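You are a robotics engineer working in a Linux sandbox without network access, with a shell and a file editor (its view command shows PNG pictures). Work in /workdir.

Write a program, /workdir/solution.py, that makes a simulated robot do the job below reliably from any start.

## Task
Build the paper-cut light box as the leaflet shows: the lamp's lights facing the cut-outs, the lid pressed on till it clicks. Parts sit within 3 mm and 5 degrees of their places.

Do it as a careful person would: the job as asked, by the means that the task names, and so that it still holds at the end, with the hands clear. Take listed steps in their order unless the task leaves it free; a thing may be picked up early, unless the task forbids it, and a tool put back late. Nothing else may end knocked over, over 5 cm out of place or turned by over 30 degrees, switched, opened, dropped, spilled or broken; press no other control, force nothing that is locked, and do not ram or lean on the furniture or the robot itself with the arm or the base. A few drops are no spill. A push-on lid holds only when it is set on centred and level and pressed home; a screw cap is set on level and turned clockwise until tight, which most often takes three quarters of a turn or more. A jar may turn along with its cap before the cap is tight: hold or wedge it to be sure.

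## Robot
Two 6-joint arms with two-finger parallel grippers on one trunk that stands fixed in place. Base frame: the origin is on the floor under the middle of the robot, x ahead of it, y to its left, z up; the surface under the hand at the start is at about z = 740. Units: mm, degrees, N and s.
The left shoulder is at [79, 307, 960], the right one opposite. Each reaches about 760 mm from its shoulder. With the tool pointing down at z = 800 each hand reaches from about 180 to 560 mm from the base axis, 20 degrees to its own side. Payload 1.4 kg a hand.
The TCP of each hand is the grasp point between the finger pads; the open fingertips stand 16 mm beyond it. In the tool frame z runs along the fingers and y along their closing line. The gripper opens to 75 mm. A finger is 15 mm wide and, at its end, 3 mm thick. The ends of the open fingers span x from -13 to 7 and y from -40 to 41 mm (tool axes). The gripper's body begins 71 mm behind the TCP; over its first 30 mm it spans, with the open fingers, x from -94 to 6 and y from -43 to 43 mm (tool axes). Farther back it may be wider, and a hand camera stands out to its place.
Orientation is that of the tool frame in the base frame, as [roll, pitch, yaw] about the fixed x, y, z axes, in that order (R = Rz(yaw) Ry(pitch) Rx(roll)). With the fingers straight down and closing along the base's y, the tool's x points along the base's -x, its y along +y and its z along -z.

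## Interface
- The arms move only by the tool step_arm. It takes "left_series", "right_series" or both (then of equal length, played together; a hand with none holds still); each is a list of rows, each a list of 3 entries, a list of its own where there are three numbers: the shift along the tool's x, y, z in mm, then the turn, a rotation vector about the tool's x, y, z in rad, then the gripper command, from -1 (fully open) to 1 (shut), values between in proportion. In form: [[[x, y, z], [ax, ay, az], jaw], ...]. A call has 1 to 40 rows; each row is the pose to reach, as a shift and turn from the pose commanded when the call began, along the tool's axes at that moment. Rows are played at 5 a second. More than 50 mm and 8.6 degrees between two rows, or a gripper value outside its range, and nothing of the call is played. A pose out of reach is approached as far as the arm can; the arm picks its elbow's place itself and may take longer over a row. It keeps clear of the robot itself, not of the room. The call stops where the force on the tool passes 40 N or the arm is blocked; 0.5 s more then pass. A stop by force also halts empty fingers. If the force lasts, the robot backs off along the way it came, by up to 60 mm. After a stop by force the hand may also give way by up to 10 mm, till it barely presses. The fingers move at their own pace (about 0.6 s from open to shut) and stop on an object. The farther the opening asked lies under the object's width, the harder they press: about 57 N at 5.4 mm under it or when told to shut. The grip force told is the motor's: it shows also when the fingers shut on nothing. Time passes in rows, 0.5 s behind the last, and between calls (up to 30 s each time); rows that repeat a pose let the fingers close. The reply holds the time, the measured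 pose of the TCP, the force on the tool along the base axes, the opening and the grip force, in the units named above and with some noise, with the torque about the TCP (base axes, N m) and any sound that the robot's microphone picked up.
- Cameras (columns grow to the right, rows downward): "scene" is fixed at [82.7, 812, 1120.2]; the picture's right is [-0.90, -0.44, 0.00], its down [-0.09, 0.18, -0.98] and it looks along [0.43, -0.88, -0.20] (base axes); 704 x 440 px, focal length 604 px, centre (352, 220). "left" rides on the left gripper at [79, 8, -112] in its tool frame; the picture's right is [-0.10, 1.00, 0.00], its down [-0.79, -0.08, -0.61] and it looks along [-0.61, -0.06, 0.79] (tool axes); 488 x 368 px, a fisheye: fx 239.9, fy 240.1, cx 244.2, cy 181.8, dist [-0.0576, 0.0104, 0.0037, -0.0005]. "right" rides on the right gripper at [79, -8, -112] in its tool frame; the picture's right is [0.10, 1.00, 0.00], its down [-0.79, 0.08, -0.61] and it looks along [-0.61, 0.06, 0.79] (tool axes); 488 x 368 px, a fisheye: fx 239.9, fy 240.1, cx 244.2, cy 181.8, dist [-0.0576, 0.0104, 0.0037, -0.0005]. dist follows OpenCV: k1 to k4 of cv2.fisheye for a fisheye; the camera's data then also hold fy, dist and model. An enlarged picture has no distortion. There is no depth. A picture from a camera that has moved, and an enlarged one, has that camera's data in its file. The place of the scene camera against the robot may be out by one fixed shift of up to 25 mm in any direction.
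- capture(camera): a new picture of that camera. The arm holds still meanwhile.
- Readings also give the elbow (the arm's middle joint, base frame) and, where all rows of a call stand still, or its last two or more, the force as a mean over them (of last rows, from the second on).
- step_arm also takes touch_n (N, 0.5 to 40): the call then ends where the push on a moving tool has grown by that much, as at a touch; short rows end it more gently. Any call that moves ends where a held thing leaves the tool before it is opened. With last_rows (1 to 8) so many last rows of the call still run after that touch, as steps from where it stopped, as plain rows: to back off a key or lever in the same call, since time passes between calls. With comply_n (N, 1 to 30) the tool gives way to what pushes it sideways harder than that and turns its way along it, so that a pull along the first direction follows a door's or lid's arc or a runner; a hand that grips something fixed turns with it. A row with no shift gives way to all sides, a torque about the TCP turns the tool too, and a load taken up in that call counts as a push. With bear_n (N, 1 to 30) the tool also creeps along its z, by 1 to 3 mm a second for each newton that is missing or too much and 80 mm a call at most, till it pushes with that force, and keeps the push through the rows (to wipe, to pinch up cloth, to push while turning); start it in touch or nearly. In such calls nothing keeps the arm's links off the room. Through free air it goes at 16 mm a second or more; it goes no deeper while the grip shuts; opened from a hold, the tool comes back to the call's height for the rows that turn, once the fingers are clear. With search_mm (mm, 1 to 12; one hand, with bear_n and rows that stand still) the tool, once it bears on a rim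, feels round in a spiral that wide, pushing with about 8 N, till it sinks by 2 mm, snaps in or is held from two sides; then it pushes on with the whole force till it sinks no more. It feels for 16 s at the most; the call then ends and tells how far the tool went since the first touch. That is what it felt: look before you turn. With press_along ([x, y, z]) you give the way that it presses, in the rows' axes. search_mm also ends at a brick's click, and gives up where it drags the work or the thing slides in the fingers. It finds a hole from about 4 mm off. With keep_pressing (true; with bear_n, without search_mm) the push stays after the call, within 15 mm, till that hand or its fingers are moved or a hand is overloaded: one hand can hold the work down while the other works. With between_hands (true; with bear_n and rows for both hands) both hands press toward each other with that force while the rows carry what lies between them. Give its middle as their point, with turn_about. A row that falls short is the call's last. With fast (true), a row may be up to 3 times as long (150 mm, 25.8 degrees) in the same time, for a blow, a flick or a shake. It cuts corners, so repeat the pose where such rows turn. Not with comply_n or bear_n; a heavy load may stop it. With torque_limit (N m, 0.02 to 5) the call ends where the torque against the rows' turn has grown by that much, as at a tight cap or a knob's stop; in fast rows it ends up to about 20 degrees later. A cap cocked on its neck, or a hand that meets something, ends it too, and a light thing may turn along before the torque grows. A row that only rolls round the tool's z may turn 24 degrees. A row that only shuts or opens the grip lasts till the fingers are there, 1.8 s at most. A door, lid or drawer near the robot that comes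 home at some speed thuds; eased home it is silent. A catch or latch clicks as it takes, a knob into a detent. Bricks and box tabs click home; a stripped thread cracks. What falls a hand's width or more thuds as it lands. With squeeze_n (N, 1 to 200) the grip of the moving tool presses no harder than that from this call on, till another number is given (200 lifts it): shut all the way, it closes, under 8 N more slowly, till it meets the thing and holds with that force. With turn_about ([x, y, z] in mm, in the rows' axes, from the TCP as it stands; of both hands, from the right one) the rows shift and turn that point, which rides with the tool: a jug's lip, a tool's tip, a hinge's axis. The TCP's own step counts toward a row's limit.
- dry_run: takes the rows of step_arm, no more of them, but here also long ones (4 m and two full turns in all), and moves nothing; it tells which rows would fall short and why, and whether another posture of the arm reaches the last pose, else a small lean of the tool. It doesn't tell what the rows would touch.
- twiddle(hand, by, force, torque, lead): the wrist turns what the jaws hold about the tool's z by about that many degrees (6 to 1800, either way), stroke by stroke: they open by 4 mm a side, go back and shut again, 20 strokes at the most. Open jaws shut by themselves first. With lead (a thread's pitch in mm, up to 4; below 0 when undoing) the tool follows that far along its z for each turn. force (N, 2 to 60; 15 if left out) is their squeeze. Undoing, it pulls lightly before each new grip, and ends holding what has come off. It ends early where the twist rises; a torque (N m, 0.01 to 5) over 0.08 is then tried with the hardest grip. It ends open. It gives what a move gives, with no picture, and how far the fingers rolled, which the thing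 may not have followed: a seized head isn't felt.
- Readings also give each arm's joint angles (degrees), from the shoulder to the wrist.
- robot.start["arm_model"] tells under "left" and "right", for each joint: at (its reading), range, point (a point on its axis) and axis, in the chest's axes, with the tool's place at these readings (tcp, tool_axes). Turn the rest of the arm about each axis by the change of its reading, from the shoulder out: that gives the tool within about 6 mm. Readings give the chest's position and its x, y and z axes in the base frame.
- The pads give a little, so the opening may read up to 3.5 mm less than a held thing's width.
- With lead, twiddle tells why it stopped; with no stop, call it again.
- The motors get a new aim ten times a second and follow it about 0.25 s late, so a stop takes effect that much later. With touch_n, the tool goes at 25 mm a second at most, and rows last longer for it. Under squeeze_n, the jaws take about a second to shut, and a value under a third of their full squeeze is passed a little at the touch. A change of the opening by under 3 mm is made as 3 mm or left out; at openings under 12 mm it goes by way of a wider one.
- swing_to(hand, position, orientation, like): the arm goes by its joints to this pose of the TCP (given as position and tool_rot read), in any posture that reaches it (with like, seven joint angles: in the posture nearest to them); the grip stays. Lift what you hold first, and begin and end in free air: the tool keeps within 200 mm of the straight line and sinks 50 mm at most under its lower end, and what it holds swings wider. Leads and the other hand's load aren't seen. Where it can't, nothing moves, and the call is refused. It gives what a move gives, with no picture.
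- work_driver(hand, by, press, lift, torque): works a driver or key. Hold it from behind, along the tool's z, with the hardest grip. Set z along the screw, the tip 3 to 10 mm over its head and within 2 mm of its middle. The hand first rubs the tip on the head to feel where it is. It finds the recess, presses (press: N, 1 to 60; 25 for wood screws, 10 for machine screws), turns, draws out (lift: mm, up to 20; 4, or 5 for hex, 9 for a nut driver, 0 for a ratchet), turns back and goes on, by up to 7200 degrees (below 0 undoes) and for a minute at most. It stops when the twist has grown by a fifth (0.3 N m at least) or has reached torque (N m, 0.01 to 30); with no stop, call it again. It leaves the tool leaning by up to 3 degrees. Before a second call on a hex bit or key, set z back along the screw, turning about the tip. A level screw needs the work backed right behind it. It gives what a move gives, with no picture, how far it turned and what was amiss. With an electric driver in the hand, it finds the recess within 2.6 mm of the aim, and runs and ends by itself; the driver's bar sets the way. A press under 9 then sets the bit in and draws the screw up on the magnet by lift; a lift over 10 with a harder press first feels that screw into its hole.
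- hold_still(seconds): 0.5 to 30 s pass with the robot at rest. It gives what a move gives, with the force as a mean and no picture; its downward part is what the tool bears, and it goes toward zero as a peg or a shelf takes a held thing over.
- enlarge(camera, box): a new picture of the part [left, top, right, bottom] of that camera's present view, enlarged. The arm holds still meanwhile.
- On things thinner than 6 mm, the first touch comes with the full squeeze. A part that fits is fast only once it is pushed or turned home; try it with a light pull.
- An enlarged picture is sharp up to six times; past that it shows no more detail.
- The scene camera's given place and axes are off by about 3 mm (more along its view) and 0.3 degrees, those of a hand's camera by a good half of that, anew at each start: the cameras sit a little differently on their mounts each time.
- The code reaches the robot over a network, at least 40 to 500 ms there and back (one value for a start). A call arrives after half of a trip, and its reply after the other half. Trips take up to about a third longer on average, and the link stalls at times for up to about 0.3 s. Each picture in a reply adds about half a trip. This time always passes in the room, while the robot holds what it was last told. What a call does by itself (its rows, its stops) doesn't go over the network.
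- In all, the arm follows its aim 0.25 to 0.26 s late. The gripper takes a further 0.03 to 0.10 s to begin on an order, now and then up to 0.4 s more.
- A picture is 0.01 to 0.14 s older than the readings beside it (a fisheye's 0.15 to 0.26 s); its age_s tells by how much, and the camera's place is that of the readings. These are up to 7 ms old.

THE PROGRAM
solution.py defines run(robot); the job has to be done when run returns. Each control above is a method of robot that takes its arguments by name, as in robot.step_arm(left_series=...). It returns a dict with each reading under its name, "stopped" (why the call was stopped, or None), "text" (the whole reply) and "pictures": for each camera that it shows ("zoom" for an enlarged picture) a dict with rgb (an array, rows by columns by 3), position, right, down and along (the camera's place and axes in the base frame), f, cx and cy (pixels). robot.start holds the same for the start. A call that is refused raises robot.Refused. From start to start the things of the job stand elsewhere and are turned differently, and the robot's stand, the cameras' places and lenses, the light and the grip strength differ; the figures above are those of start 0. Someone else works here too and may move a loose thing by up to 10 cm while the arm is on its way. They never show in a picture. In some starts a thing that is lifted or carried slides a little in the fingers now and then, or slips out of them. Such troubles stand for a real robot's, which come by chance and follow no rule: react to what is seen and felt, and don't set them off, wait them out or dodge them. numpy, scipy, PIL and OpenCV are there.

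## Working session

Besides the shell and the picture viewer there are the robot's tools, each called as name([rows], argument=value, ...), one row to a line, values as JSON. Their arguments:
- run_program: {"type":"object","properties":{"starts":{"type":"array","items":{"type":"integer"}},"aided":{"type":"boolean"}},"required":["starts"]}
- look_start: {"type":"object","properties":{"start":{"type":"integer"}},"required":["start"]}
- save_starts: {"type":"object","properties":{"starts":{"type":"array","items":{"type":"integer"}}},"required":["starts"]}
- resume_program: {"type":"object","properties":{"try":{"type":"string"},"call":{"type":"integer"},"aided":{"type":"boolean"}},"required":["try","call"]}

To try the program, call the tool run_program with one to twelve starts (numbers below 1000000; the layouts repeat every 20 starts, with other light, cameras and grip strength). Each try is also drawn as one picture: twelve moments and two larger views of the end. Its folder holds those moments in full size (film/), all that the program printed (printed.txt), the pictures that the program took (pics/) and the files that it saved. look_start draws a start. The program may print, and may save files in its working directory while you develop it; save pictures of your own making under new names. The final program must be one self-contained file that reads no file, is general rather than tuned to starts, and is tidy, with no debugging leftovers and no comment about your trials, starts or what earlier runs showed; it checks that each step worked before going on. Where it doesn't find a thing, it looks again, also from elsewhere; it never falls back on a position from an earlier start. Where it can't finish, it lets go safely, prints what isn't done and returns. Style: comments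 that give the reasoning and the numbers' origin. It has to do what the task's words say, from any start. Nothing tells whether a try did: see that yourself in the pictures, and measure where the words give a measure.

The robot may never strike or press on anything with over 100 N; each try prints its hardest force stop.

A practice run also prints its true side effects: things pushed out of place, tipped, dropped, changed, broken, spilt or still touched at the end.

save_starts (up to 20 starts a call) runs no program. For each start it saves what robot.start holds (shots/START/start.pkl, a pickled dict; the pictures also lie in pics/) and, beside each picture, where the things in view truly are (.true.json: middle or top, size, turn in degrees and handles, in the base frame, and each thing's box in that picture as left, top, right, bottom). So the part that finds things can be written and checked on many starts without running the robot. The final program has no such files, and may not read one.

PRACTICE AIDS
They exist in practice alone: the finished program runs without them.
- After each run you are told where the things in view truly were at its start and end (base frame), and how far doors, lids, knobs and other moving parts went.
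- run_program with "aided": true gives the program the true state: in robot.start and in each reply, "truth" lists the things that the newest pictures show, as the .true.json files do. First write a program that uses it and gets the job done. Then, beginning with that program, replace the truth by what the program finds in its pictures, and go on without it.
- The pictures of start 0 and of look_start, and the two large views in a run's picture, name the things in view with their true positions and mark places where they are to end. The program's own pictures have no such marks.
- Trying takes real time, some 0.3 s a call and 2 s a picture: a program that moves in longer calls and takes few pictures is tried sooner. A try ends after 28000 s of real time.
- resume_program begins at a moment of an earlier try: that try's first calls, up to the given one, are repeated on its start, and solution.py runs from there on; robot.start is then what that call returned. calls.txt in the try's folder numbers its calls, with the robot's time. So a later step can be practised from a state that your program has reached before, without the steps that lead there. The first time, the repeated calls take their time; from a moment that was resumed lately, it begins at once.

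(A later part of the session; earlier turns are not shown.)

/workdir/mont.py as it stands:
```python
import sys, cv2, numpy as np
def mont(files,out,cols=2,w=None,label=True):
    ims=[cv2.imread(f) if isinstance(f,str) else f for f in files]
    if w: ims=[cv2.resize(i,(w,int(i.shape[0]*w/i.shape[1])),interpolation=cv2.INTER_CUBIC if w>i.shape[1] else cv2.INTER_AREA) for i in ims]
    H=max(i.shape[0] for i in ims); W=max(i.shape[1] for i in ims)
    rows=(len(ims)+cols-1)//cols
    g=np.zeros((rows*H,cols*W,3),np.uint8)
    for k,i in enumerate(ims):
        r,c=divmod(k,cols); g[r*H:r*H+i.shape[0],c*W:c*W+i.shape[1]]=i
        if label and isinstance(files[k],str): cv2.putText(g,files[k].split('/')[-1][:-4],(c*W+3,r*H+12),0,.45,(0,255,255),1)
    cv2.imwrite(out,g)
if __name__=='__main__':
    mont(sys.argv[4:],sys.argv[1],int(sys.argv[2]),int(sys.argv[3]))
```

```bash
cd /workdir; cat > kin.py <<'E'
import numpy as np
from scipy.spatial.transform import Rotation as Ro
np.set_printoptions(precision=2,suppress=True,linewidth=200)
LO=np.array([-148,-88,2,-88,2,-118.]); HI=np.array([173,118,175,88,178,118.])
def rx(a): c,s=np.cos(a),np.sin(a); return np.array([[1,0,0],[0,c,-s],[0,s,c]])
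def ry(a): c,s=np.cos(a),np.sin(a); return np.array([[c,0,s],[0,1,0],[-s,0,c]])
def rz(a): c,s=np.cos(a),np.sin(a); return np.array([[c,-s,0],[s,c,0],[0,0,1]])
R0=np.array([[0,0,1],[0,1,0],[-1,0,0.]])
L1=264.;L2=np.hypot(245,60);B=np.arctan2(60,245)
def fk(h,q,full=False):
    s=1 if h=='left' else -1
    q=np.radians(q)
    p=np.array([60,300*s,960.]); R=rz(-s*q[0]); pts=[]
    p=p+R@[20,0,0]; R=R@ry(q[1]); pts.append(p)
    p=p+R@[0,0,264]; R=R@ry(q[2]-np.pi/2); pts.append(p)
    p=p+R@[245,0,60]; R=R@ry(q[3]); pts.append(p)
    p=p+R@[74,0,0]; R=R@rz(s*(q[4]-np.pi/2))@rx(-s*q[5]); pts.append(p)
    p=p+R@[166.3,0,-44]
    T=np.eye(4); T[:3,:3]=R@R0; T[:3,3]=p
    return (T,pts) if full else T
def ik(h,T):
    s=1 if h=='left' else -1
    R=T[:3,:3]; W=T[:3,3]-R@[44,0,166.3]-[60,300*s,960]
    phi=np.arctan2(W[1],W[0]); Rl=rz(-phi)@R@R0.T
    z=Rl[:,0]; a5=np.arcsin(np.clip(z[1],-1,1)); pit=np.arctan2(-z[2],z[0])
    M=rz(-a5)@ry(-pit)@Rl; a6=np.arctan2(M[2,1],M[1,1])
    r=np.hypot(W[0],W[1])-20-74*np.cos(pit); hh=W[2]+74*np.sin(pit)
    D=np.hypot(r,hh); slack=L1+L2-D
    c=np.clip((D*D-L1*L1-L2*L2)/(2*L1*L2),-1,1); e=np.arccos(c)
    q2=np.arctan2(r,hh)-np.arctan2(L2*np.sin(e),L1+L2*np.cos(e)); q3=e+B
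    q4=pit-q2-(q3-np.pi/2)
    q=np.degrees([-s*phi,q2,q3,q4,np.pi/2+s*a5,-s*a6])
    return q,slack
def margin(h,T):
    q,sl=ik(h,T); return min(np.min(q-LO),np.min(HI-q),sl)
def pose(p,R):
    T=np.eye(4); T[:3,:3]=R; T[:3,3]=p; return T
def grip_R(theta,side):
    t=np.radians(theta); z=np.array([0,np.sin(t),-np.cos(t)]); y=np.array([side,0,0.]); return np.c_[np.cross(y,z),y,z]
if __name__=='__main__':
    import pickle
    d=pickle.load(open('shots/1/start.pkl','rb'))
    for h in('left','right'):
        q=np.delete(d[h+'_joint angles'],2); T=fk(h,q); print(T[:3,3],d[h+'_position'],q,ik(h,T))
    for side in (1,-1): print(side,'camera side (tool x):',grip_R(0,side)[:,0])
    lay=sorted({(470,-75),(420,-25),(420,75),(520,75),(470,75),(370,-25),(520,25),(370,75),(420,25),(370,25),(320,-25),(420,125),(520,-75),(470,25),(370,-75)})
    parts=dict(snow=(20,-225,-30),fir=(-90,225,-20),vill=(-90,-225,-10),mount=(100,225,0),sky=(5,225,10),lamp=(115,-225,30))
    for bx,by in lay:
        print((bx,by))
        for n,(px,py,sx) in parts.items():
            out=''
            for h in ('left','right'):
              for side in(1,-1):
                ok=[]
                for th in range(-90,91,5):
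                    R=grip_R(th,side); gy=-np.sign(th)*min(55,abs(th)*2)
                    m=min(margin(h,pose([x,y+gy,z],R)) for x,y,z in [(bx+px,by+py,840),(bx+px,by+py,870),(bx+60+sx,by,965),(bx+60+sx,by,860)])
                    if m>3: ok.append(th)
                if ok:
                    g=np.split(ok,np.where(np.diff(ok)>5)[0]+1)
                    out+=f' {h[0]}{"+" if side>0 else "-"}:'+','.join(f'{a[0]}..{a[-1]}' for a in g)
            print('   ',n,out)
E
python3 kin.py
```

```text
[ 265.8    62.48 1006.14] [265.9, 62.6, 1006.2] [43.7 16.2 80.  83.5 90.2 43.2] (array([43.7, 16.2, 80. , 83.5, 90.2, 43.2]), np.float64(83.82484294591325))
[ 228.6  -503.35 1002.9 ] [228.8, -503.3, 1003.0] [-43.6   4.9  94.3  80.7  90.3 -43.2] (array([-43.6,   4.9,  94.3,  80.7,  90.3, -43.2]), np.float64(122.26969094482644))
1 camera side (tool x): [-0.  1.  0.]
-1 camera side (tool x): [-0. -1. -0.]
(320, -25)
    snow  l+:-85..-30 r+:25..65 r-:0..45
    fir  l+:-45..-10 r-:15..80
    vill  l+:-85..-20 r+:25..70 r-:5..35
    mount  l+:-60..-10 r-:30..85
    sky  l+:-55..-10 r-:20..85
    lamp  l+:-85..-45 r+:20..60 r-:10..50
(370, -75)
    snow  l+:-90..-45 r+:5..55 r-:5..35
    fir  l+:-65..-20 r-:10..80
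    vill  l+:-90..-30 r+:5..65 r-:5..25
    mount  l+:-70..-25 r-:35..85
    sky  l+:-70..-25 r-:15..85
    lamp  l+:-90..-70 r+:5..40 r-:15..40
(370, -25)
    snow  l+:-85..-35 r+:20..65 r-:10..45
    fir  l+:-50..-15 r-:15..85
    vill  l+:-90..-25 r+:15..70 r-:10..40
    mount  l+:-60..-20 l-:-45..-30 r-:45..90
    sky  l+:-55..-20 l-:-45..-30 r-:25..90
    lamp  l+:-90..-55 r+:10..55 r-:20..50
(370, 25)
    snow  l+:-85..-25 r-:15..55
    fir  l+:-40..-10 l-:-70..-20 r-:25..85
    vill  l+:-85..-15 r-:15..50
    mount  l+:-50..-10 l-:-55..-15 r-:55..90
    sky  l+:-45..-15 l-:-65..-15 r-:35..90
    lamp  l+:-90..-45 r+:25..50 r-:25..60
(370, 75)
    snow  l+:-85..-20 r-:20..70
    fir  l+:-25..-5 l-:-65..-5 r-:30..90
    vill  l+:-80..-10 r-:20..65
    mount  l+:-40..-5 l-:-45..-5 r-:65..90
    sky  l+:-35..-10 l-:-55..-5 r-:45..90
    lamp  l+:-85..-35 r-:30..70
(420, -25)
    snow  l+:-90..-45 r+:15..60 r-:15..50
    fir  l+:-55..-25 l-:-50..-25 r-:20..90
    vill  l+:-90..-30 r+:10..70 r-:20..40
    mount  l+:-60..-25 l-:-55..-25 r-:55..90
    sky  l+:-60..-30 l-:-55..-20 r-:30..90
    lamp  l+:-90..-70 r+:20..35 r-:30..40
(420, 25)
    snow  l+:-90..-35 r+:30..50 r-:20..60
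    fir  l+:-40..-20 l-:-70..-10 r-:30..90
    vill  l+:-90..-20 r+:25..55 r-:25..55
    mount  l+:-45..-25 l-:-45..-10 r-:65..90
    sky  l+:-50..-25 l-:-65..-15 r-:45..90
    lamp  l+:-90..-60 r+:20..55 r-:40..55
(420, 75)
    snow  l+:-85..-25 r-:25..70
    fir  l+:-30..-15 l-:-60..-5 r-:40..90
    vill  l+:-85..-15 r-:30..65
    mount  l+:-35..-20 l-:-30..-5 r-:80..90
    sky  l+:-40..-20 l-:-50..-10 r-:55..90
    lamp  l+:-85..-50 r-:45..70
(420, 125)
    snow  l+:-75..-20 r-:35..80
    fir  l+:-20..-10 l-:-50..0 r-:50..90
    vill  l+:-75..-10 r-:40..80
    mount  l+:-25..-15 l-:-15..-5
    sky  l+:-25..-20 l-:-40..-5 r-:65..90
    lamp  l+:-70..-45 r-:50..85
(470, -75)
    snow  l+:-90..-70 r+:10..40 r-:25..40
    fir  l+:-70..-45 r-:30..85
    vill  l+:-90..-50 r+:20..55 r-:35..35
    mount  l+:-60..-50 r-:65..85
    sky  l+:-70..-55 r-:45..85
    lamp 
(470, 25)
    snow  l+:-90..-50 r+:20..55 r-:35..60
    fir  l+:-45..-30 l-:-65..-20 r-:40..90
    vill  l+:-90..-35 r+:25..60 r-:40..55
    mount 
    sky  l+:-50..-45 l-:-55..-30 r-:55..90
    lamp  l+:-90..-80
(470, 75)
    snow  l+:-85..-40 r-:40..70
    fir  l+:-35..-30 l-:-55..-15 r-:45..90
    vill  l+:-85..-35 r-:50..70
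    mount 
    sky  l-:-45..-30 r-:65..90
    lamp  l+:-85..-70
(520, -75)
    snow 
    fir  l+:-70..-65 r-:60..85
    vill  l+:-90..-65 r+:50..50
    mount 
    sky 
    lamp 
(520, 25)
    snow  l+:-90..-65 r+:35..55 r-:55..55
    fir  l-:-60..-40 r-:60..90
    vill  l+:-90..-65 r+:50..60
    mount 
    sky  r-:70..90
    lamp 
(520, 75)
    snow  l+:-85..-55 r-:60..70
    fir  l-:-50..-40 r-:65..90
    vill  l+:-85..-70 r-:65..70
    mount 
    sky  r-:85..90
    lamp 
```

```bash
cd /workdir; cat > lib0.py <<'E'
import sys; sys.path.insert(0,'/workdir')
from kin import *
import pickle
def meas(r,h): return pose(r[h+'_position'],Ro.from_euler('xyz',r[h+'_tool_rot'],degrees=True).as_matrix())
def jq(r,h): return np.delete(r[h+'_joint angles'],2)
def diff(A,B):
    "B relative to A in base axes"
    return np.r_[B[:3,3]-A[:3,3],np.degrees(Ro.from_matrix(B[:3,:3]@A[:3,:3].T).as_rotvec())]
class Bot:
    def __init__(s,robot):
        s.r=robot; s.last=robot.start; s.cmd={h:meas(robot.start,h) for h in('left','right')}; s.jaw={'left':-1,'right':-1}; s.log=[]
    def play(s,h,Ts,**kw):
        for i in range(0,len(Ts),40):
            C=np.linalg.inv(s.cmd[h]); rows=[]
            for T in Ts[i:i+40]:
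                D=C@T; rows.append([D[:3,3].tolist(),Ro.from_matrix(D[:3,:3]).as_rotvec().tolist(),s.jaw[h]])
            s.last=s.r.step_arm(**{h+'_series':rows},**kw); s.cmd[h]=Ts[i:i+40][-1].copy()
            if s.last['stopped']: print('STOP',s.last['stopped']); break
        return s.last
    def line(s,h,T,step=30,ang=6,hold=1,**kw):
        A=s.cmd[h]; d=diff(A,T); n=int(max(1,np.ceil(np.linalg.norm(d[:3])/step),np.ceil(np.linalg.norm(d[3:])/ang)))
        Ts=[pose(A[:3,3]+d[:3]*k/n,Ro.from_rotvec(np.radians(d[3:])*k/n).as_matrix()@A[:3,:3]) for k in range(1,n+1)]
        return s.play(h,Ts+[T]*hold,**kw)
    def joint(s,h,T,hold=1):
        q0=ik(h,s.cmd[h])[0]; q1=ik(h,T)[0]; n=1
        while 1:
            Ts=[fk(h,q0+(q1-q0)*k/n) for k in range(n+1)]
            ds=np.array([diff(a,b) for a,b in zip(Ts,Ts[1:])])
            if np.linalg.norm(ds[:,:3],axis=1).max()<35 and np.linalg.norm(ds[:,3:],axis=1).max()<7: break
            n+=1
        return s.play(h,Ts[1:]+[Ts[-1]]*hold)
    def show(s,h,tag=''):
        r=s.last; print(tag,h,'t',r['time_s'],'err',diff(s.cmd[h],meas(r,h)),'dq',jq(r,h)-ik(h,s.cmd[h])[0],'q',jq(r,h),'F',r[h+'_wrist_force'],'w',r[h+'_gripper_width'],r[h+'_grip_force'])
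    def pic(s,c,box=None):
        r=s.r.capture(camera=c) if box is None else s.r.enlarge(camera=c,box=[float(b) for b in box])
        p=list(r['pictures'].values())[0]; s.log.append(dict(p,cam=c,last={k:v for k,v in s.last.items() if k!='pictures'},box=box)); return p
    def save(s): pickle.dump(s.log,open('log.pkl','wb'))
def proj(p,X):
    X=np.atleast_2d(X)-p['position']; x,y,z=X@p['right'],X@p['down'],X@p['along']
    if p.get('model')=='fisheye':
        r=np.hypot(x,y)+1e-12; t=np.arctan2(r,z); k=p['dist']; td=t*(1+k[0]*t**2+k[1]*t**4+k[2]*t**6+k[3]*t**8)
        return np.c_[p['f']*td*x/r+p['cx'],p['fy']*td*y/r+p['cy']]
    return np.c_[p['f']*x/z+p['cx'],p['f']*y/z+p['cy']]
def campose(h,eye,at,up):
    "tool pose that puts the camera at eye, looking at 'at', picture's up towards 'up'"
    s=1 if h=='left' else -1
    Rc=np.array([[-.0975*s,.995,0],[-.7875,-.077*s,-.6115],[-.609,-.06*s,.791]]).T
    U,_,V=np.linalg.svd(Rc); Rc=U@V
    a=np.array(at,float)-eye; a/=np.linalg.norm(a); r=np.cross(a,up); r/=np.linalg.norm(r); d=np.cross(a,r)
    R=np.c_[r,d,a]@Rc.T
    return pose(np.array(eye)-R@[78.8,7.7*s,-112.5],R)
E
python3 - <<'E'
import sys; sys.path.insert(0,'/workdir')
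from lib0 import *
for h,eye,at,up in [('right',[330,-100,1080],[430,-25,830],[-1,0,0]),('right',[400,-100,1060],[430,0,830],[-1,-.5,0]),('right',[430,-60,1060],[430,0,830],[0,1,0]),('right',[430,-60,1060],[430,-25,830],[-1,1,0]),('left',[330,100,1050],[430,-50,830],[-1,0,0]),('left',[330,100,1050],[430,-50,830],[0,0,1]),('right',[250,-100,1050],[430,-25,830],[0,0,1])]:
    T=campose(h,eye,at,up); print(h,T[:3,3],T[:3,2],ik(h,T),margin(h,T))
E
```

```text
right [373.4  -62.53 954.95] [-0.29  0.27 -0.92] (array([25.37, 44.87, 54.31, 89.66, 68.16, 26.79]), np.float64(31.962295451197804)) -1.6604437295798533
right [410.79 -47.79 933.18] [-0.45  0.1  -0.88] (array([ 28.84,  72.12,  13.76, 115.74,  72.15,   0.98]), np.float64(-46.264037508662)) -46.264037508662
right [429.96 -19.33 928.58] [-0.    0.79 -0.61] (array([ 18.49,  27.41, 107.47,  22.8 ,  41.34, 124.27]), np.float64(163.08868493644877)) -6.274301964349263
right [425.57 -35.06 924.78] [-0.44  0.54 -0.72] (array([18.23, 63.08, 39.77, 95.87, 49.24, 59.35]), np.float64(13.230822320282357)) -7.871108923071262
left [372.53  26.34 941.88] [-0.29 -0.54 -0.79] (array([24.98, 42.21, 66.44, 74.23, 52.25, 24.27]), np.float64(53.57425794748406)) 13.772388323630295
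left [380.93  23.52 947.62] [ 0.54 -0.81 -0.22] (array([ 31.45,  22.66, 155.73, -74.16,  65.81, 179.67]), np.float64(347.67936072213365)) -61.66901948938602
right [338.4  -63.12 951.26] [ 0.91  0.38 -0.19] (array([  55.89,   20.92,  167.22,  -85.36,  122.61, -167.43]), np.float64(397.16731831174474)) -49.4338705308148
```

```bash
cd /workdir; cat > solution.py <<'E'
import sys; sys.path.insert(0,'/workdir')
from lib0 import *
def zoomat(b,c,X,half):
    p=b.pic(c); u=proj(p,np.array(X,float))[0]; return p,u
def run(robot):
    b=Bot(robot)
    F=np.array([430,-25,864.])
    b.joint('left',fk('left',[-10,10,85,80,90,0])); b.show('left')
    h='right'
    b.joint(h,campose(h,[300,-110,1090],[430,-25,830],[-1,0,0])); b.show(h)
    p=b.pic(h)
    for X in (F+[0,70,-10],F+[0,-70,-10]):
        u=proj(p,X)[0]; b.pic(h,[u[0]-60,u[1]-60,u[0]+60,u[1]+60])
    for th,y,z in ((30,-60,960),(30,-30,900),(45,-60,900)):
        b.line(h,pose([430,y,z],grip_R(th,1)) ) if th!=30 or y!=-60 else b.joint(h,pose([430,y,z],grip_R(th,1)))
        b.show(h); print(ik(h,b.cmd[h]))
        p=b.pic(h)
        for X in (F+[0,70,-10],F+[0,-70,-10]):
            u=proj(p,X)[0]; b.pic(h,[u[0]-60,u[1]-60,u[0]+60,u[1]+60])
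    # tracking tests
    b.line(h,pose([430,-60,960],grip_R(30,1))); b.show(h)
    for d in ([1,0,0],[1,0,0],[1,0,0],[2,0,0],[-1,0,0],[-1,0,0],[-1,0,0],[-2,0,0],[-2,0,0],[-2,0,0],[0,2,0],[0,2,0],[0,2,0],[0,-2,0],[0,-2,0],[0,-2,0],[0,0,2],[0,0,2],[0,0,2],[0,0,-2],[0,0,-2],[0,0,-2],[0,0,0],[0,0,0]):
        T=b.cmd[h].copy(); T[:3,3]+=d; b.line(h,T); b.show(h,str(d))
    # the gripper seen from the other hand
    b.jaw[h]=1; b.line(h,b.cmd[h],hold=4); b.show(h)
    b.pic(h); b.pic(h,[184,130,304,250])
    g='left'
    b.joint(g,campose(g,[250,80,1080],[430,-80,960],[-1,0,0.3])); b.show(g); print(ik(g,b.cmd[g]))
    b.pic(g)
    b.pic('scene',[280,130,420,260])
    b.save()
E
```

```text
(no output)
```

run_program(starts=[12])

```text
start 12: the program crashed; ended at 9 s after 8 calls; force stops 0; side effects: none; picture: runs/004_start12/film.png
truly, at the start (base frame, mm): snowman cut-out middle [390.0, -250.0, 798.0], turned -90.0 degrees; fir tree cut-out middle [280.0, 200.0, 798.0], turned -90.0 degrees; village cut-out middle [280.0, -250.0, 798.0], turned -90.0 degrees; mountain cut-out middle [470.0, 200.0, 798.0], turned -90.0 degrees; night sky cut-out middle [375.0, 200.0, 798.0], turned -90.0 degrees; battery lamp panel middle [485.0, -250.0, 797.0], turned -90.0 degrees; light box lid middle [296.0, 29.0, 767.0], turned -76.0 degrees; light box frame middle [430.0, -25.0, 806.0], turned -90.0 degrees; light box board middle [370.0, -25.0, 753.0], turned -90.0 degrees; light box leaflet middle [637.0, 80.0, 873.0], turned -89.0 degrees
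truly, at the end (base frame, mm): snowman cut-out middle [390.0, -250.0, 798.0], turned -90.0 degrees; fir tree cut-out middle [280.0, 200.0, 798.0], turned -90.0 degrees; village cut-out middle [280.0, -250.0, 798.0], turned -90.0 degrees; mountain cut-out middle [470.0, 200.0, 798.0], turned -90.0 degrees; night sky cut-out middle [375.0, 200.0, 798.0], turned -90.0 degrees; battery lamp panel middle [485.0, -250.0, 797.0], turned -90.0 degrees; light box lid middle [296.0, 29.0, 767.0], turned -76.0 degrees; light box frame middle [430.0, -25.0, 806.0], turned -90.0 degrees; light box board middle [370.0, -25.0, 753.0], turned -90.0 degrees; light box leaflet middle [637.0, 80.0, 873.0], turned -89.0 degrees
 left t 2.8 err [ 0.69  0.65 -2.59  0.25  0.86  0.83] dq [ 0.1  0.9 -0.5  0.3  0.5  0.8] q [-9.9 10.9 84.5 80.3 90.5  0.8] F [6.7, 0.5, 3.7] w 75.1 0.2
 right t 4.8 err [-2.81 -6.85  0.22 -0.89 -0.58  0.69] dq [-0.26 -1.22  1.48 -0.13  1.14 -0.88] q [25.3 32.  70.5 81.4 69.7 27.6] F [-8.6, -3.9, -3.1] w 75.1 0.2
 right t 8.6 err [ -1.    -0.5  -10.    -1.4    0.6    1.04] dq [ 0.21  1.41 -0.51  0.6   0.93 -1.13] q [ 18.   25.5  89.7  56.3  62.5 109.2] F [7.7, 2.6, 0.6] w 75.1 0.0
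(array([ 17.79,  24.09,  90.21,  55.7 ,  61.57, 110.33]), np.float64(110.61928245201113))
Traceback (most recent call last):
  File "solution.py", line 19, in run
    u=proj(p,X)[0]; b.pic(h,[u[0]-60,u[1]-60,u[0]+60,u[1]+60])
                    ~~~~~^^^^^^^^^^^^^^^^^^^^^^^^^^^^^^^^^^^^^
  File "/workdir/lib0.py", line 35, in pic
    r=s.r.capture(camera=c) if box is None else s.r.enlarge(camera=c,box=[float(b) for b in box])
                                                ~~~~~~~~~~~^^^^^^^^^^^^^^^^^^^^^^^^^^^^^^^^^^^^^^
Refused: -2.0943073219987127 is not a number from 0 to 368
```

```bash
cd /workdir; sed -i 's/box=\[float(b) for b in box\])/box=[float(np.clip(b,0,m)) for b,m in zip(box,(704,440,704,440) if c=="scene" else (488,368,488,368))])/' lib0.py
```

```text
(no output)
```

run_program(starts=[12], aided=true)

```text
start 12: the program ran to its end; ended at 44 s after 48 calls; force stops 0; side effects: none; picture: runs/005_start12/film.png
truly, at the start (base frame, mm): snowman cut-out middle [390.0, -250.0, 798.0], turned -90.0 degrees; fir tree cut-out middle [280.0, 200.0, 798.0], turned -90.0 degrees; village cut-out middle [280.0, -250.0, 798.0], turned -90.0 degrees; mountain cut-out middle [470.0, 200.0, 798.0], turned -90.0 degrees; night sky cut-out middle [375.0, 200.0, 798.0], turned -90.0 degrees; battery lamp panel middle [485.0, -250.0, 797.0], turned -90.0 degrees; light box lid middle [296.0, 29.0, 767.0], turned -76.0 degrees; light box frame middle [430.0, -25.0, 806.0], turned -90.0 degrees; light box board middle [370.0, -25.0, 753.0], turned -90.0 degrees; light box leaflet middle [637.0, 80.0, 873.0], turned -89.0 degrees
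truly, at the end (base frame, mm): snowman cut-out middle [390.0, -250.0, 798.0], turned -90.0 degrees; fir tree cut-out middle [280.0, 200.0, 798.0], turned -90.0 degrees; village cut-out middle [280.0, -250.0, 798.0], turned -90.0 degrees; mountain cut-out middle [470.0, 200.0, 798.0], turned -90.0 degrees; night sky cut-out middle [375.0, 200.0, 798.0], turned -90.0 degrees; battery lamp panel middle [485.0, -250.0, 797.0], turned -90.0 degrees; light box lid middle [296.0, 29.0, 767.0], turned -76.0 degrees; light box frame middle [430.0, -25.0, 806.0], turned -90.0 degrees; light box board middle [370.0, -25.0, 753.0], turned -90.0 degrees; light box leaflet middle [637.0, 80.0, 873.0], turned -89.0 degrees
.3   0.31  1.3   0.25] dq [-0.42  1.08 -0.25  0.62 -0.75 -0.58] q [ 18.4  24.6  90.8  55.5  61.  110.9] F [5.5, 0.6, -0.4] w 75.1 0.1
[0, -2, 0] right t 28.0 err [-0.4   0.7  -5.2   0.31  1.3   0.25] dq [-0.14  1.18 -0.38  0.5  -0.7  -0.27] q [ 18.4  24.6  90.8  55.5  61.  110.9] F [6.9, 0.6, 0.6] w 75.1 0.1
[0, -2, 0] right t 29.0 err [ 0.3   1.5  -5.4   0.31  1.3   0.15] dq [-0.06  1.28 -0.51  0.39 -0.65 -0.05] q [ 18.2  24.6  90.8  55.5  61.  110.8] F [6.6, 1.2, 0.9] w 75.1 0.0
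[0, -2, 0] right t 30.0 err [ 0.7   2.5  -5.3   0.31  1.21  0.  ] dq [ 0.12  1.37 -0.64  0.27 -0.6   0.26] q [ 18.1  24.6  90.8  55.5  61.  110.8] F [6.8, 1.8, 0.9] w 75.1 0.1
[0, 0, 2] right t 31.0 err [ 0.7   2.4  -7.2   0.31  1.21  0.  ] dq [ 0.12  1.45 -0.3  -0.16 -0.6   0.26] q [ 18.1  24.6  90.8  55.5  61.  110.8] F [5.2, 2.0, -0.4] w 75.1 0.1
[0, 0, 2] right t 32.0 err [ 0.7   2.4  -9.1   0.31  1.21  0.  ] dq [ 0.12  1.53  0.05 -0.59 -0.6   0.26] q [ 18.1  24.6  90.8  55.5  61.  110.8] F [4.8, 1.9, -1.3] w 75.1 0.1
[0, 0, 2] right t 33.0 err [ -0.6    2.   -11.1    0.11   1.56   0.  ] dq [ 0.12  1.51  0.41 -0.62 -0.6   0.26] q [ 18.1  24.5  90.8  55.9  61.  110.8] F [3.3, 1.9, -2.5] w 75.1 0.0
[0, 0, -2] right t 34.0 err [-0.8   2.2  -8.7   0.21  1.56  0.  ] dq [ 0.12  1.43  0.05 -0.19 -0.6   0.26] q [ 18.1  24.5  90.8  55.9  61.  110.8] F [5.9, 1.1, -1.6] w 75.1 0.1
[0, 0, -2] right t 35.0 err [-0.6   2.   -6.7   0.21  1.56  0.  ] dq [ 0.12  1.35 -0.3   0.24 -0.6   0.26] q [ 18.1  24.5  90.8  55.9  61.  110.8] F [6.7, 1.6, -0.5] w 75.1 0.2
[0, 0, -2] right t 36.0 err [-0.6   1.9  -4.8   0.21  1.56  0.  ] dq [ 0.12  1.27 -0.64  0.67 -0.6   0.26] q [ 18.1  24.5  90.8  55.9  61.  110.8] F [4.7, 1.3, 0.0] w 75.1 0.2
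[0, 0, 0] right t 37.0 err [-0.6   1.9  -4.8   0.21  1.56  0.  ] dq [ 0.02  1.27 -0.64  0.67 -0.6   0.26] q [ 18.   24.5  90.8  55.9  61.  110.8] F [5.0, 1.6, -0.9] w 75.1 0.0
[0, 0, 0] right t 38.0 err [-0.6   1.8  -4.8   0.21  1.56  0.  ] dq [ 0.02  1.17 -0.64  0.67 -0.6   0.26] q [ 18.   24.4  90.8  55.9  61.  110.8] F [6.0, 1.2, -0.7] w 75.1 0.1
 right t 40.0 err [ 0.    2.   -5.4   0.31  1.29 -0.05] dq [ 0.12  1.17 -0.34  0.17 -0.6   0.26] q [ 18.1  24.4  91.1  55.4  61.  110.8] F [6.3, 2.6, 0.6] w 0.0 39.3
 left t 43.8 err [ 4.96  0.92 -7.83  1.42  0.22  0.74] dq [-0.18  1.02 -0.63  1.04  1.19 -0.86] q [ 25.5   6.8 121.3   3.1  40.6  74.9] F [6.0, -0.6, -0.1] w 75.1 0.1
(array([ 25.68,   5.78, 121.93,   2.06,  39.41,  75.76]), np.float64(213.2794976354266))
```

```bash
cd /workdir; R=runs/005_start12; cut -c1-170 $R/printed.txt | head -24; ls $R/pics | grep png | tr '\n' ' '; P=$R/pics; python3 mont.py pics/m1.png 3 0 $P/00[1-9]*.png $P/01*.png | head
```

```text
 left t 2.8 err [ 1.19  0.55 -2.49  0.31  1.07  1.14] dq [ 0.1  1.2 -0.8  0.6  0.6  1.1] q [-9.9 11.2 84.2 80.6 90.6  1.1] F [6.6, 0.6, 3.6] w 75.1 0.2
 right t 4.8 err [-2.71 -6.85  0.62 -0.8  -0.58  0.57] dq [-0.26 -1.32  1.48 -0.13  1.04 -0.88] q [25.3 31.9 70.5 81.4 69.6 27.6] F [-9.1, -4.0, -3.1] w 75.1 0.2
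 right t 8.6 err [ -1.    -0.3  -10.4   -1.5    0.69   1.09] dq [ 0.31  1.51 -0.61  0.8   1.13 -1.13] q [ 18.1  25.6  89.6  56.5  62.7 109.2] F [8.8, 3.3, 0.5] w 75.1 0.1
(array([ 17.79,  24.09,  90.21,  55.7 ,  61.57, 110.33]), np.float64(110.61928245201113))
 right t 10.4 err [ 1.3  -2.6   9.   -0.1  -0.78  0.15] dq [-0.3  -1.04 -0.58  1.17  0.24 -0.6 ] q [ 21.6  28.4  96.   43.   62.6 114.3] F [-0.1, -0.6, 2.7] w 75.1 0.1
(array([ 21.9 ,  29.44,  96.58,  41.83,  62.36, 114.9 ]), np.float64(128.98336951905821))
 right t 12.2 err [ 2.5  -0.4   3.4  -1.3  -0.42 -0.82] dq [ 0.24 -0.82 -0.38  0.58  1.56  0.86] q [ 14.1  28.4 105.7  31.8  48.2 110.1] F [1.6, 1.6, 2.8] w 75.1 0.0
(array([ 13.86,  29.22, 106.08,  31.22,  46.64, 109.24]), np.float64(158.56853127578256))
 right t 14.1 err [-0.6   0.2  -8.5   0.6   1.03  0.21] dq [-0.29  1.01  0.79 -0.8  -0.97 -0.43] q [ 17.5  25.1  91.   54.9  60.6 109.9] F [-1.5, -1.3, -3.1] w 75.1 0.1
[1, 0, 0] right t 15.0 err [-2.6  -0.7  -9.2   0.31  1.21  0.2 ] dq [-0.25  0.8   1.1  -0.62 -0.76 -0.38] q [ 17.5  25.1  91.   55.2  60.8 109.9] F [-0.7, -0.8, -3.8] w 7
[1, 0, 0] right t 16.1 err [-3.5  -0.8  -8.7   0.31  1.21  0.2 ] dq [-0.2   0.58  1.21 -0.64 -0.75 -0.33] q [ 17.5  25.1  90.8  55.3  60.8 109.9] F [-2.8, -1.9, -3.8] w 7
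[1, 0, 0] right t 17.0 err [-3.1  -0.6  -7.1   0.4   1.04  0.2 ] dq [-0.16  0.37  1.23 -0.66 -0.75 -0.28] q [ 17.5  25.1  90.5  55.4  60.8 109.9] F [-3.2, -1.1, -4.8] w 7
[2, 0, 0] right t 18.0 err [-3.    0.2  -4.1   0.5   0.52  0.2 ] dq [-0.07 -0.07  1.16 -0.7  -0.73 -0.18] q [ 17.5  25.1  89.8  55.6  60.8 109.9] F [-4.4, -1.3, -1.8] w 7
[-1, 0, 0] right t 19.0 err [-2.    0.2  -4.    0.5   0.52  0.2 ] dq [-0.11  0.15  0.84 -0.58 -0.74 -0.23] q [ 17.5  25.1  89.8  55.6  60.8 109.9] F [-2.4, -2.3, -2.4] w 
[-1, 0, 0] right t 20.0 err [-1.    0.2  -3.8   0.5   0.52  0.2 ] dq [-0.16  0.37  0.53 -0.46 -0.75 -0.28] q [ 17.5  25.1  89.8  55.6  60.8 109.9] F [-1.9, -0.5, -1.7] w 
[-1, 0, 0] right t 21.0 err [ 0.    0.2  -3.7   0.5   0.52  0.2 ] dq [-0.2   0.58  0.21 -0.34 -0.75 -0.33] q [ 17.5  25.1  89.8  55.6  60.8 109.9] F [0.2, -0.1, -0.5] w 7
[-2, 0, 0] right t 22.0 err [ 1.8   0.5  -3.6   0.5   0.52  0.2 ] dq [-0.29  1.01 -0.41 -0.1  -0.77 -0.43] q [ 17.5  25.1  89.8  55.6  60.8 109.9] F [7.2, 1.1, 0.9] w 75.
[-2, 0, 0] right t 23.0 err [ 2.2   0.1  -5.    0.4   0.86  0.2 ] dq [-0.28  1.34 -0.63  0.14 -0.79 -0.54] q [ 17.6  25.   90.2  55.6  60.8 109.9] F [9.3, 1.5, 1.4] w 75.
[-2, 0, 0] right t 24.0 err [ 2.   -0.4  -5.1   0.4   1.04  0.2 ] dq [-0.38  1.37 -0.74  0.37 -0.8  -0.54] q [ 17.6  24.6  90.7  55.6  60.8 110. ] F [8.6, 0.6, 1.4] w 75.
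[0, 2, 0] right t 25.0 err [ 1.2  -1.   -5.1   0.3   1.12  0.25] dq [-0.46  1.28 -0.61  0.49 -0.75 -0.55] q [ 17.8  24.6  90.7  55.6  60.9 110.3] F [7.7, 0.4, 0.9] w 75.1
[0, 2, 0] right t 26.0 err [ 0.6  -1.6  -5.4   0.31  1.21  0.2 ] dq [-0.54  1.18 -0.48  0.6  -0.8  -0.67] q [ 18.   24.6  90.7  55.6  60.9 110.5] F [6.5, 0.2, 0.4] w 75.1
[0, 2, 0] right t 27.0 err [-0.4  -1.1  -5.3   0.31  1.3   0.25] dq [-0.42  1.08 -0.25  0.62 -0.75 -0.58] q [ 18.4  24.6  90.8  55.5  61.  110.9] F [5.5, 0.6, -0.4] w 75.
[0, -2, 0] right t 28.0 err [-0.4   0.7  -5.2   0.31  1.3   0.25] dq [-0.14  1.18 -0.38  0.5  -0.7  -0.27] q [ 18.4  24.6  90.8  55.5  61.  110.9] F [6.9, 0.6, 0.6] w 75.
[0, -2, 0] right t 29.0 err [ 0.3   1.5  -5.4   0.31  1.3   0.15] dq [-0.06  1.28 -0.51  0.39 -0.65 -0.05] q [ 18.2  24.6  90.8  55.5  61.  110.8] F [6.6, 1.2, 0.9] w 75.
000_left.png 000_right.png 000_scene.png 003_right.png 004_zoom.png 006_zoom.png 008_right.png 009_zoom.png 010_zoom.png 013_right.png 014_zoom.png 015_zoom.png 017_right.png 018_zoom.png 019_zoom.png 051_right.png 052_zoom.png 054_left.png 055_zoom.png 
```

View /workdir/pics/m1.png

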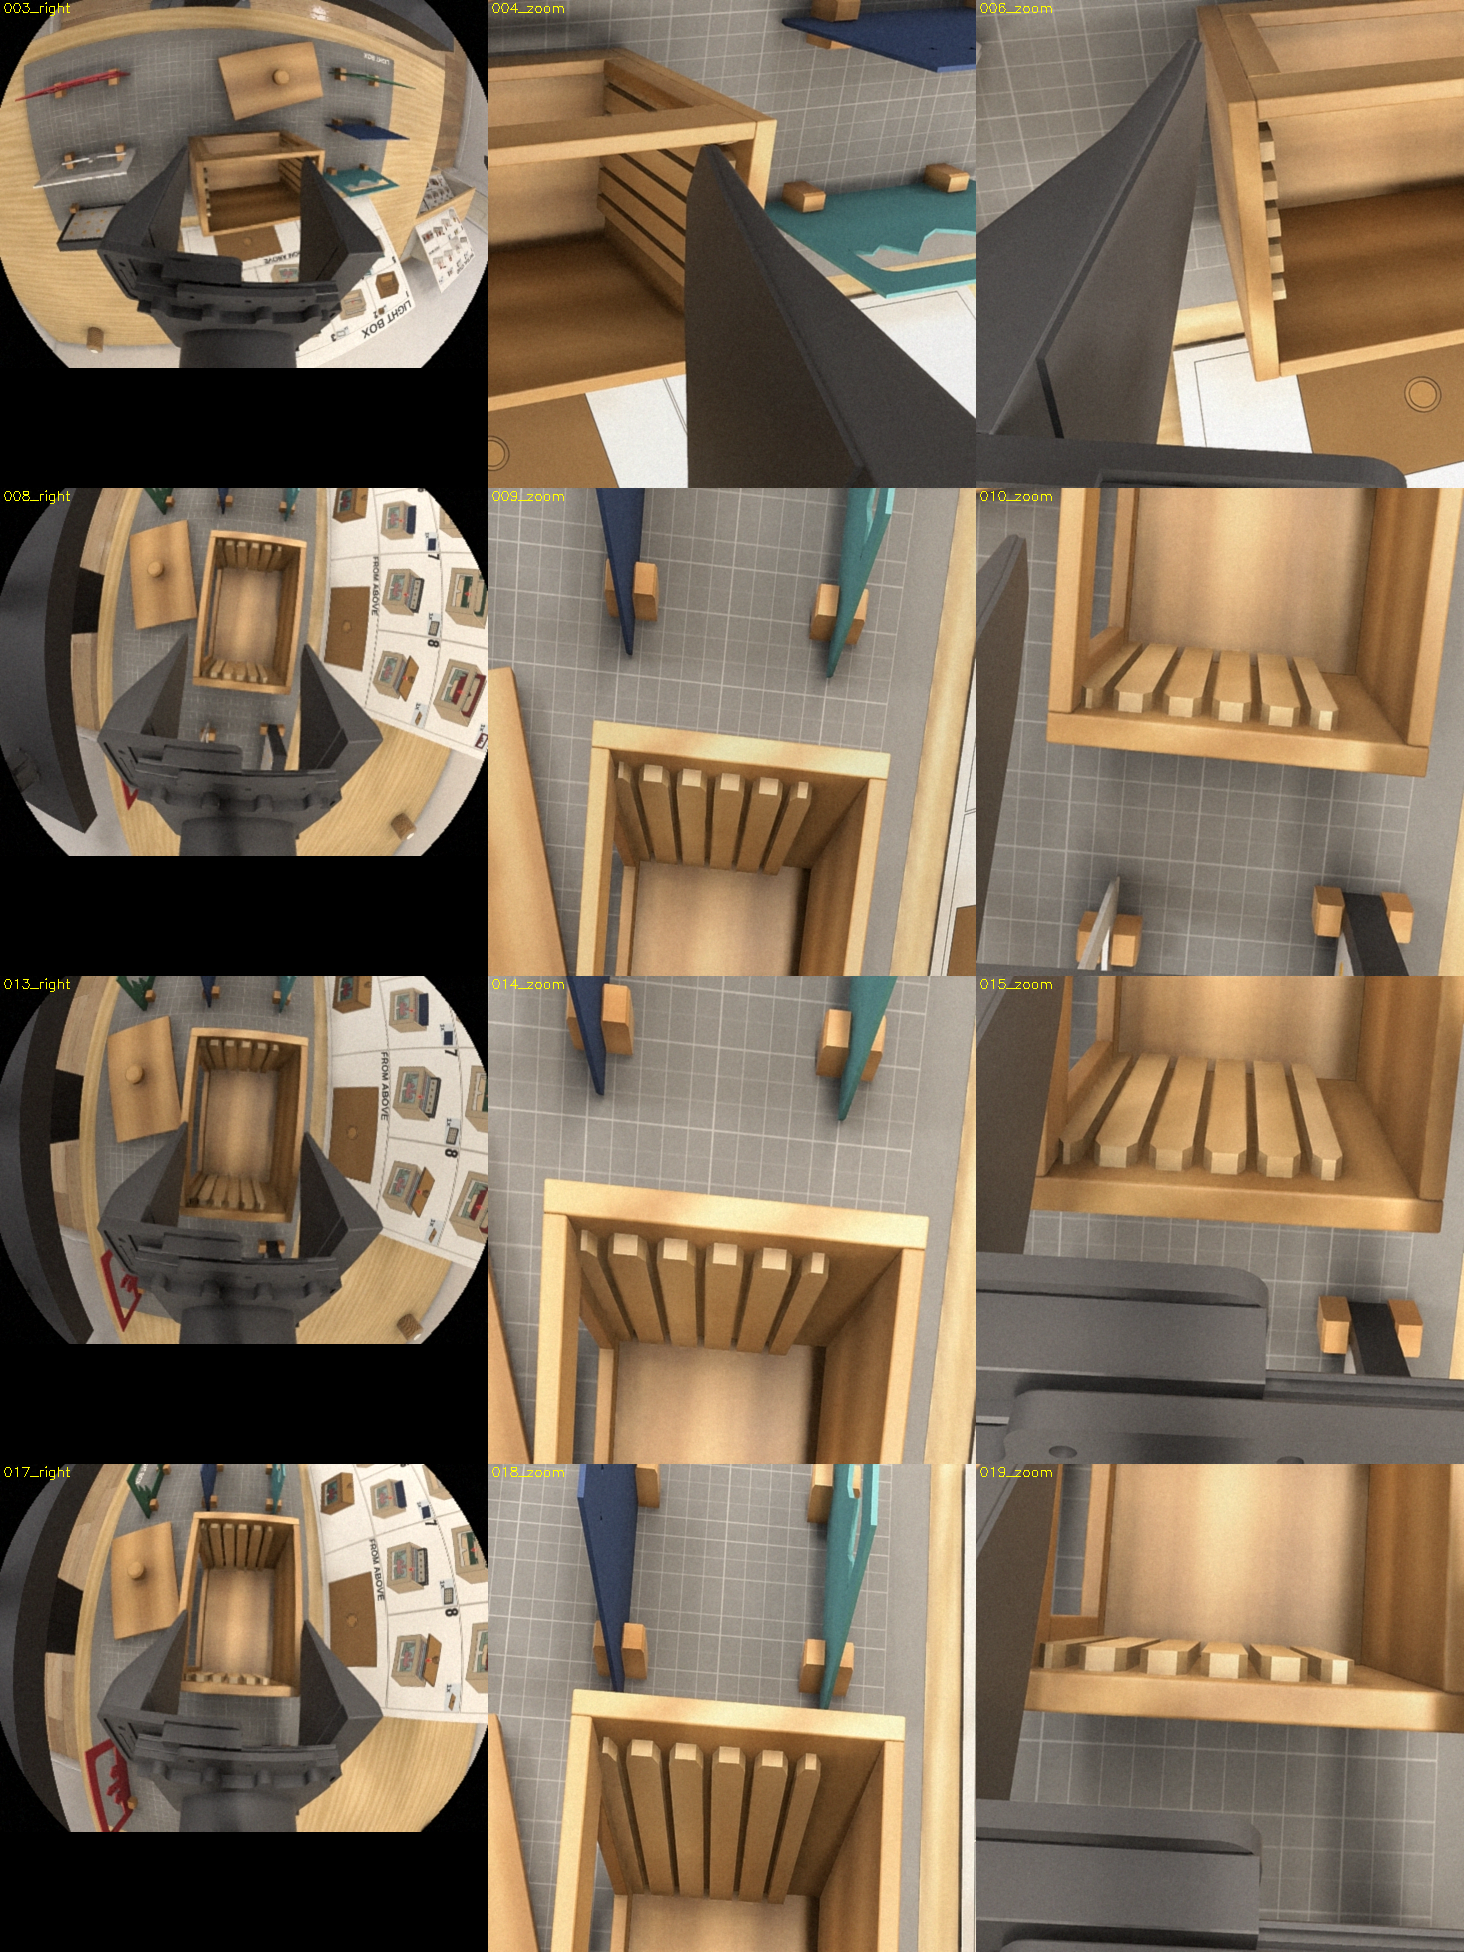

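View /workdir/pics/m1.png

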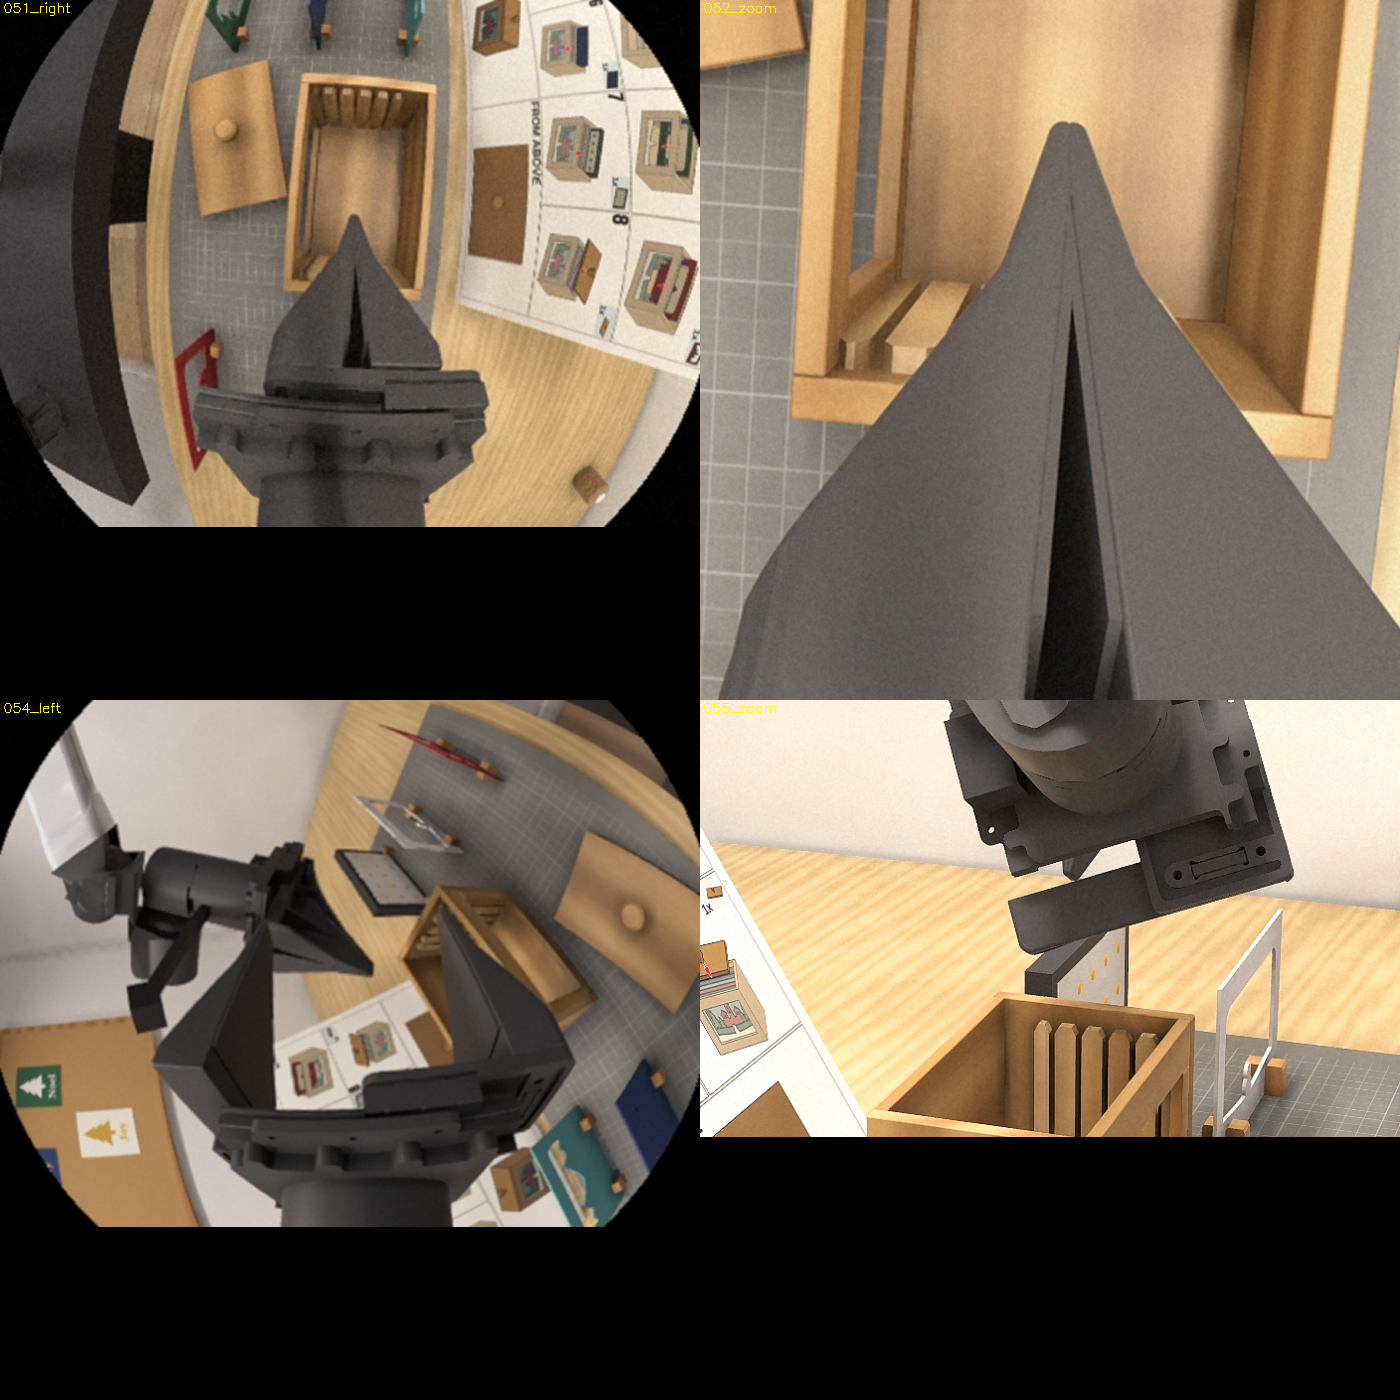

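```bash
cd /workdir; cat > solution.py <<'E'
import sys,time; sys.path.insert(0,'/workdir')
from lib0 import *
def run(robot):
    b=Bot(robot); t0=time.time()
    F=np.array([430,-25,748.])
    def zoom(h,p,X,half):
        u=proj(p,np.array(X,float))[0]; b.pic(h,[u[0]-half,u[1]-half,u[0]+half,u[1]+half])
    def goto(h,T):
        print(h,'margin',margin(h,T)); b.joint(h,T,hold=3); b.show(h)
    park={'left':fk('left',[-20,0,95,80,90,0]),'right':fk('right',[-20,0,95,80,90,0])}
    b.joint('left',park['left'])
    h='right'
    for T,zs in [(pose([430,-40,930],grip_R(35,1)),[(F+[0,0,116],110),(F+[0,65,105],45),(F+[0,-65,105],50)]),
                 (pose([400,-250,910],grip_R(25,1)),[([390,-250,780],80),([485,-250,780],80)]),
                 (campose(h,[200,-220,1020],[400,-220,780],[-1,0,0]),[([280,-250,790],80),([390,-250,790],60),([485,-250,790],50),(F+[-48,0,60],60)]),
                 (campose(h,[230,-120,1010],[400,-60,780],[-1,-.3,0]),[(F+[-48,0,60],80),([296,29,770],80)]),
                 (pose([290,-200,900],grip_R(40,-1)),[([296,29,770],50),(F+[0,0,60],60)]),
                 (pose([300,-80,820],grip_R(45,-1)),[([296,29,765],70)]),
                 (pose([340,-120,950],grip_R(20,-1)),[]),
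                 ]:
        goto(h,T); p=b.pic(h)
        for X,half in zs: zoom(h,p,X,half)
    b.joint(h,park[h])
    h='left'
    for T,zs in [(pose([420,30,930],grip_R(-35,-1)),[(F+[0,0,116],110)]),
                 (pose([380,200,910],grip_R(-25,-1)),[([375,200,780],80),([470,200,780],80)]),
                 (campose(h,[200,200,1020],[400,180,780],[-1,0,0]),[([280,200,790],80),([375,200,790],60),([470,200,790],50),(F+[-48,0,60],60)]),
                 (campose(h,[260,80,1030],[380,0,780],[-1,.5,0]),[(F+[-48,0,60],80),([296,29,770],80)]),
                 (pose([400,60,970],grip_R(-40,1)),[]),
                 ]:
        goto(h,T); p=b.pic(h)
        for X,half in zs: zoom(h,p,X,half)
    b.joint(h,park[h])
    for box in ([380,185,480,300],[450,200,580,290],[440,290,560,390],[200,280,340,430],[320,320,420,440],[350,200,470,340]): b.pic('scene',box)
    print('real',time.time()-t0)
    b.save()
    h='right'; goto(h,pose([430,-60,960],grip_R(35,1))); q0=ik(h,b.cmd[h])[0]; st=[]
    for k in list(range(1,13))+list(range(11,-13,-1))+list(range(-11,4)):
        b.play(h,[fk(h,q0+k*.25)]); q=ik(h,meas(b.last,h))[0]; st.append(np.r_[k*.25,q-q0])
        if k%6==0:
            b.last=robot.hold_still(seconds=2); st.append(np.r_[k*.25,ik(h,meas(b.last,h))[0]-q0]); b.pic(h)
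    np.save('stair.npy',st); print('real',time.time()-t0)
    b.save()
E
```

```text
(no output)
```

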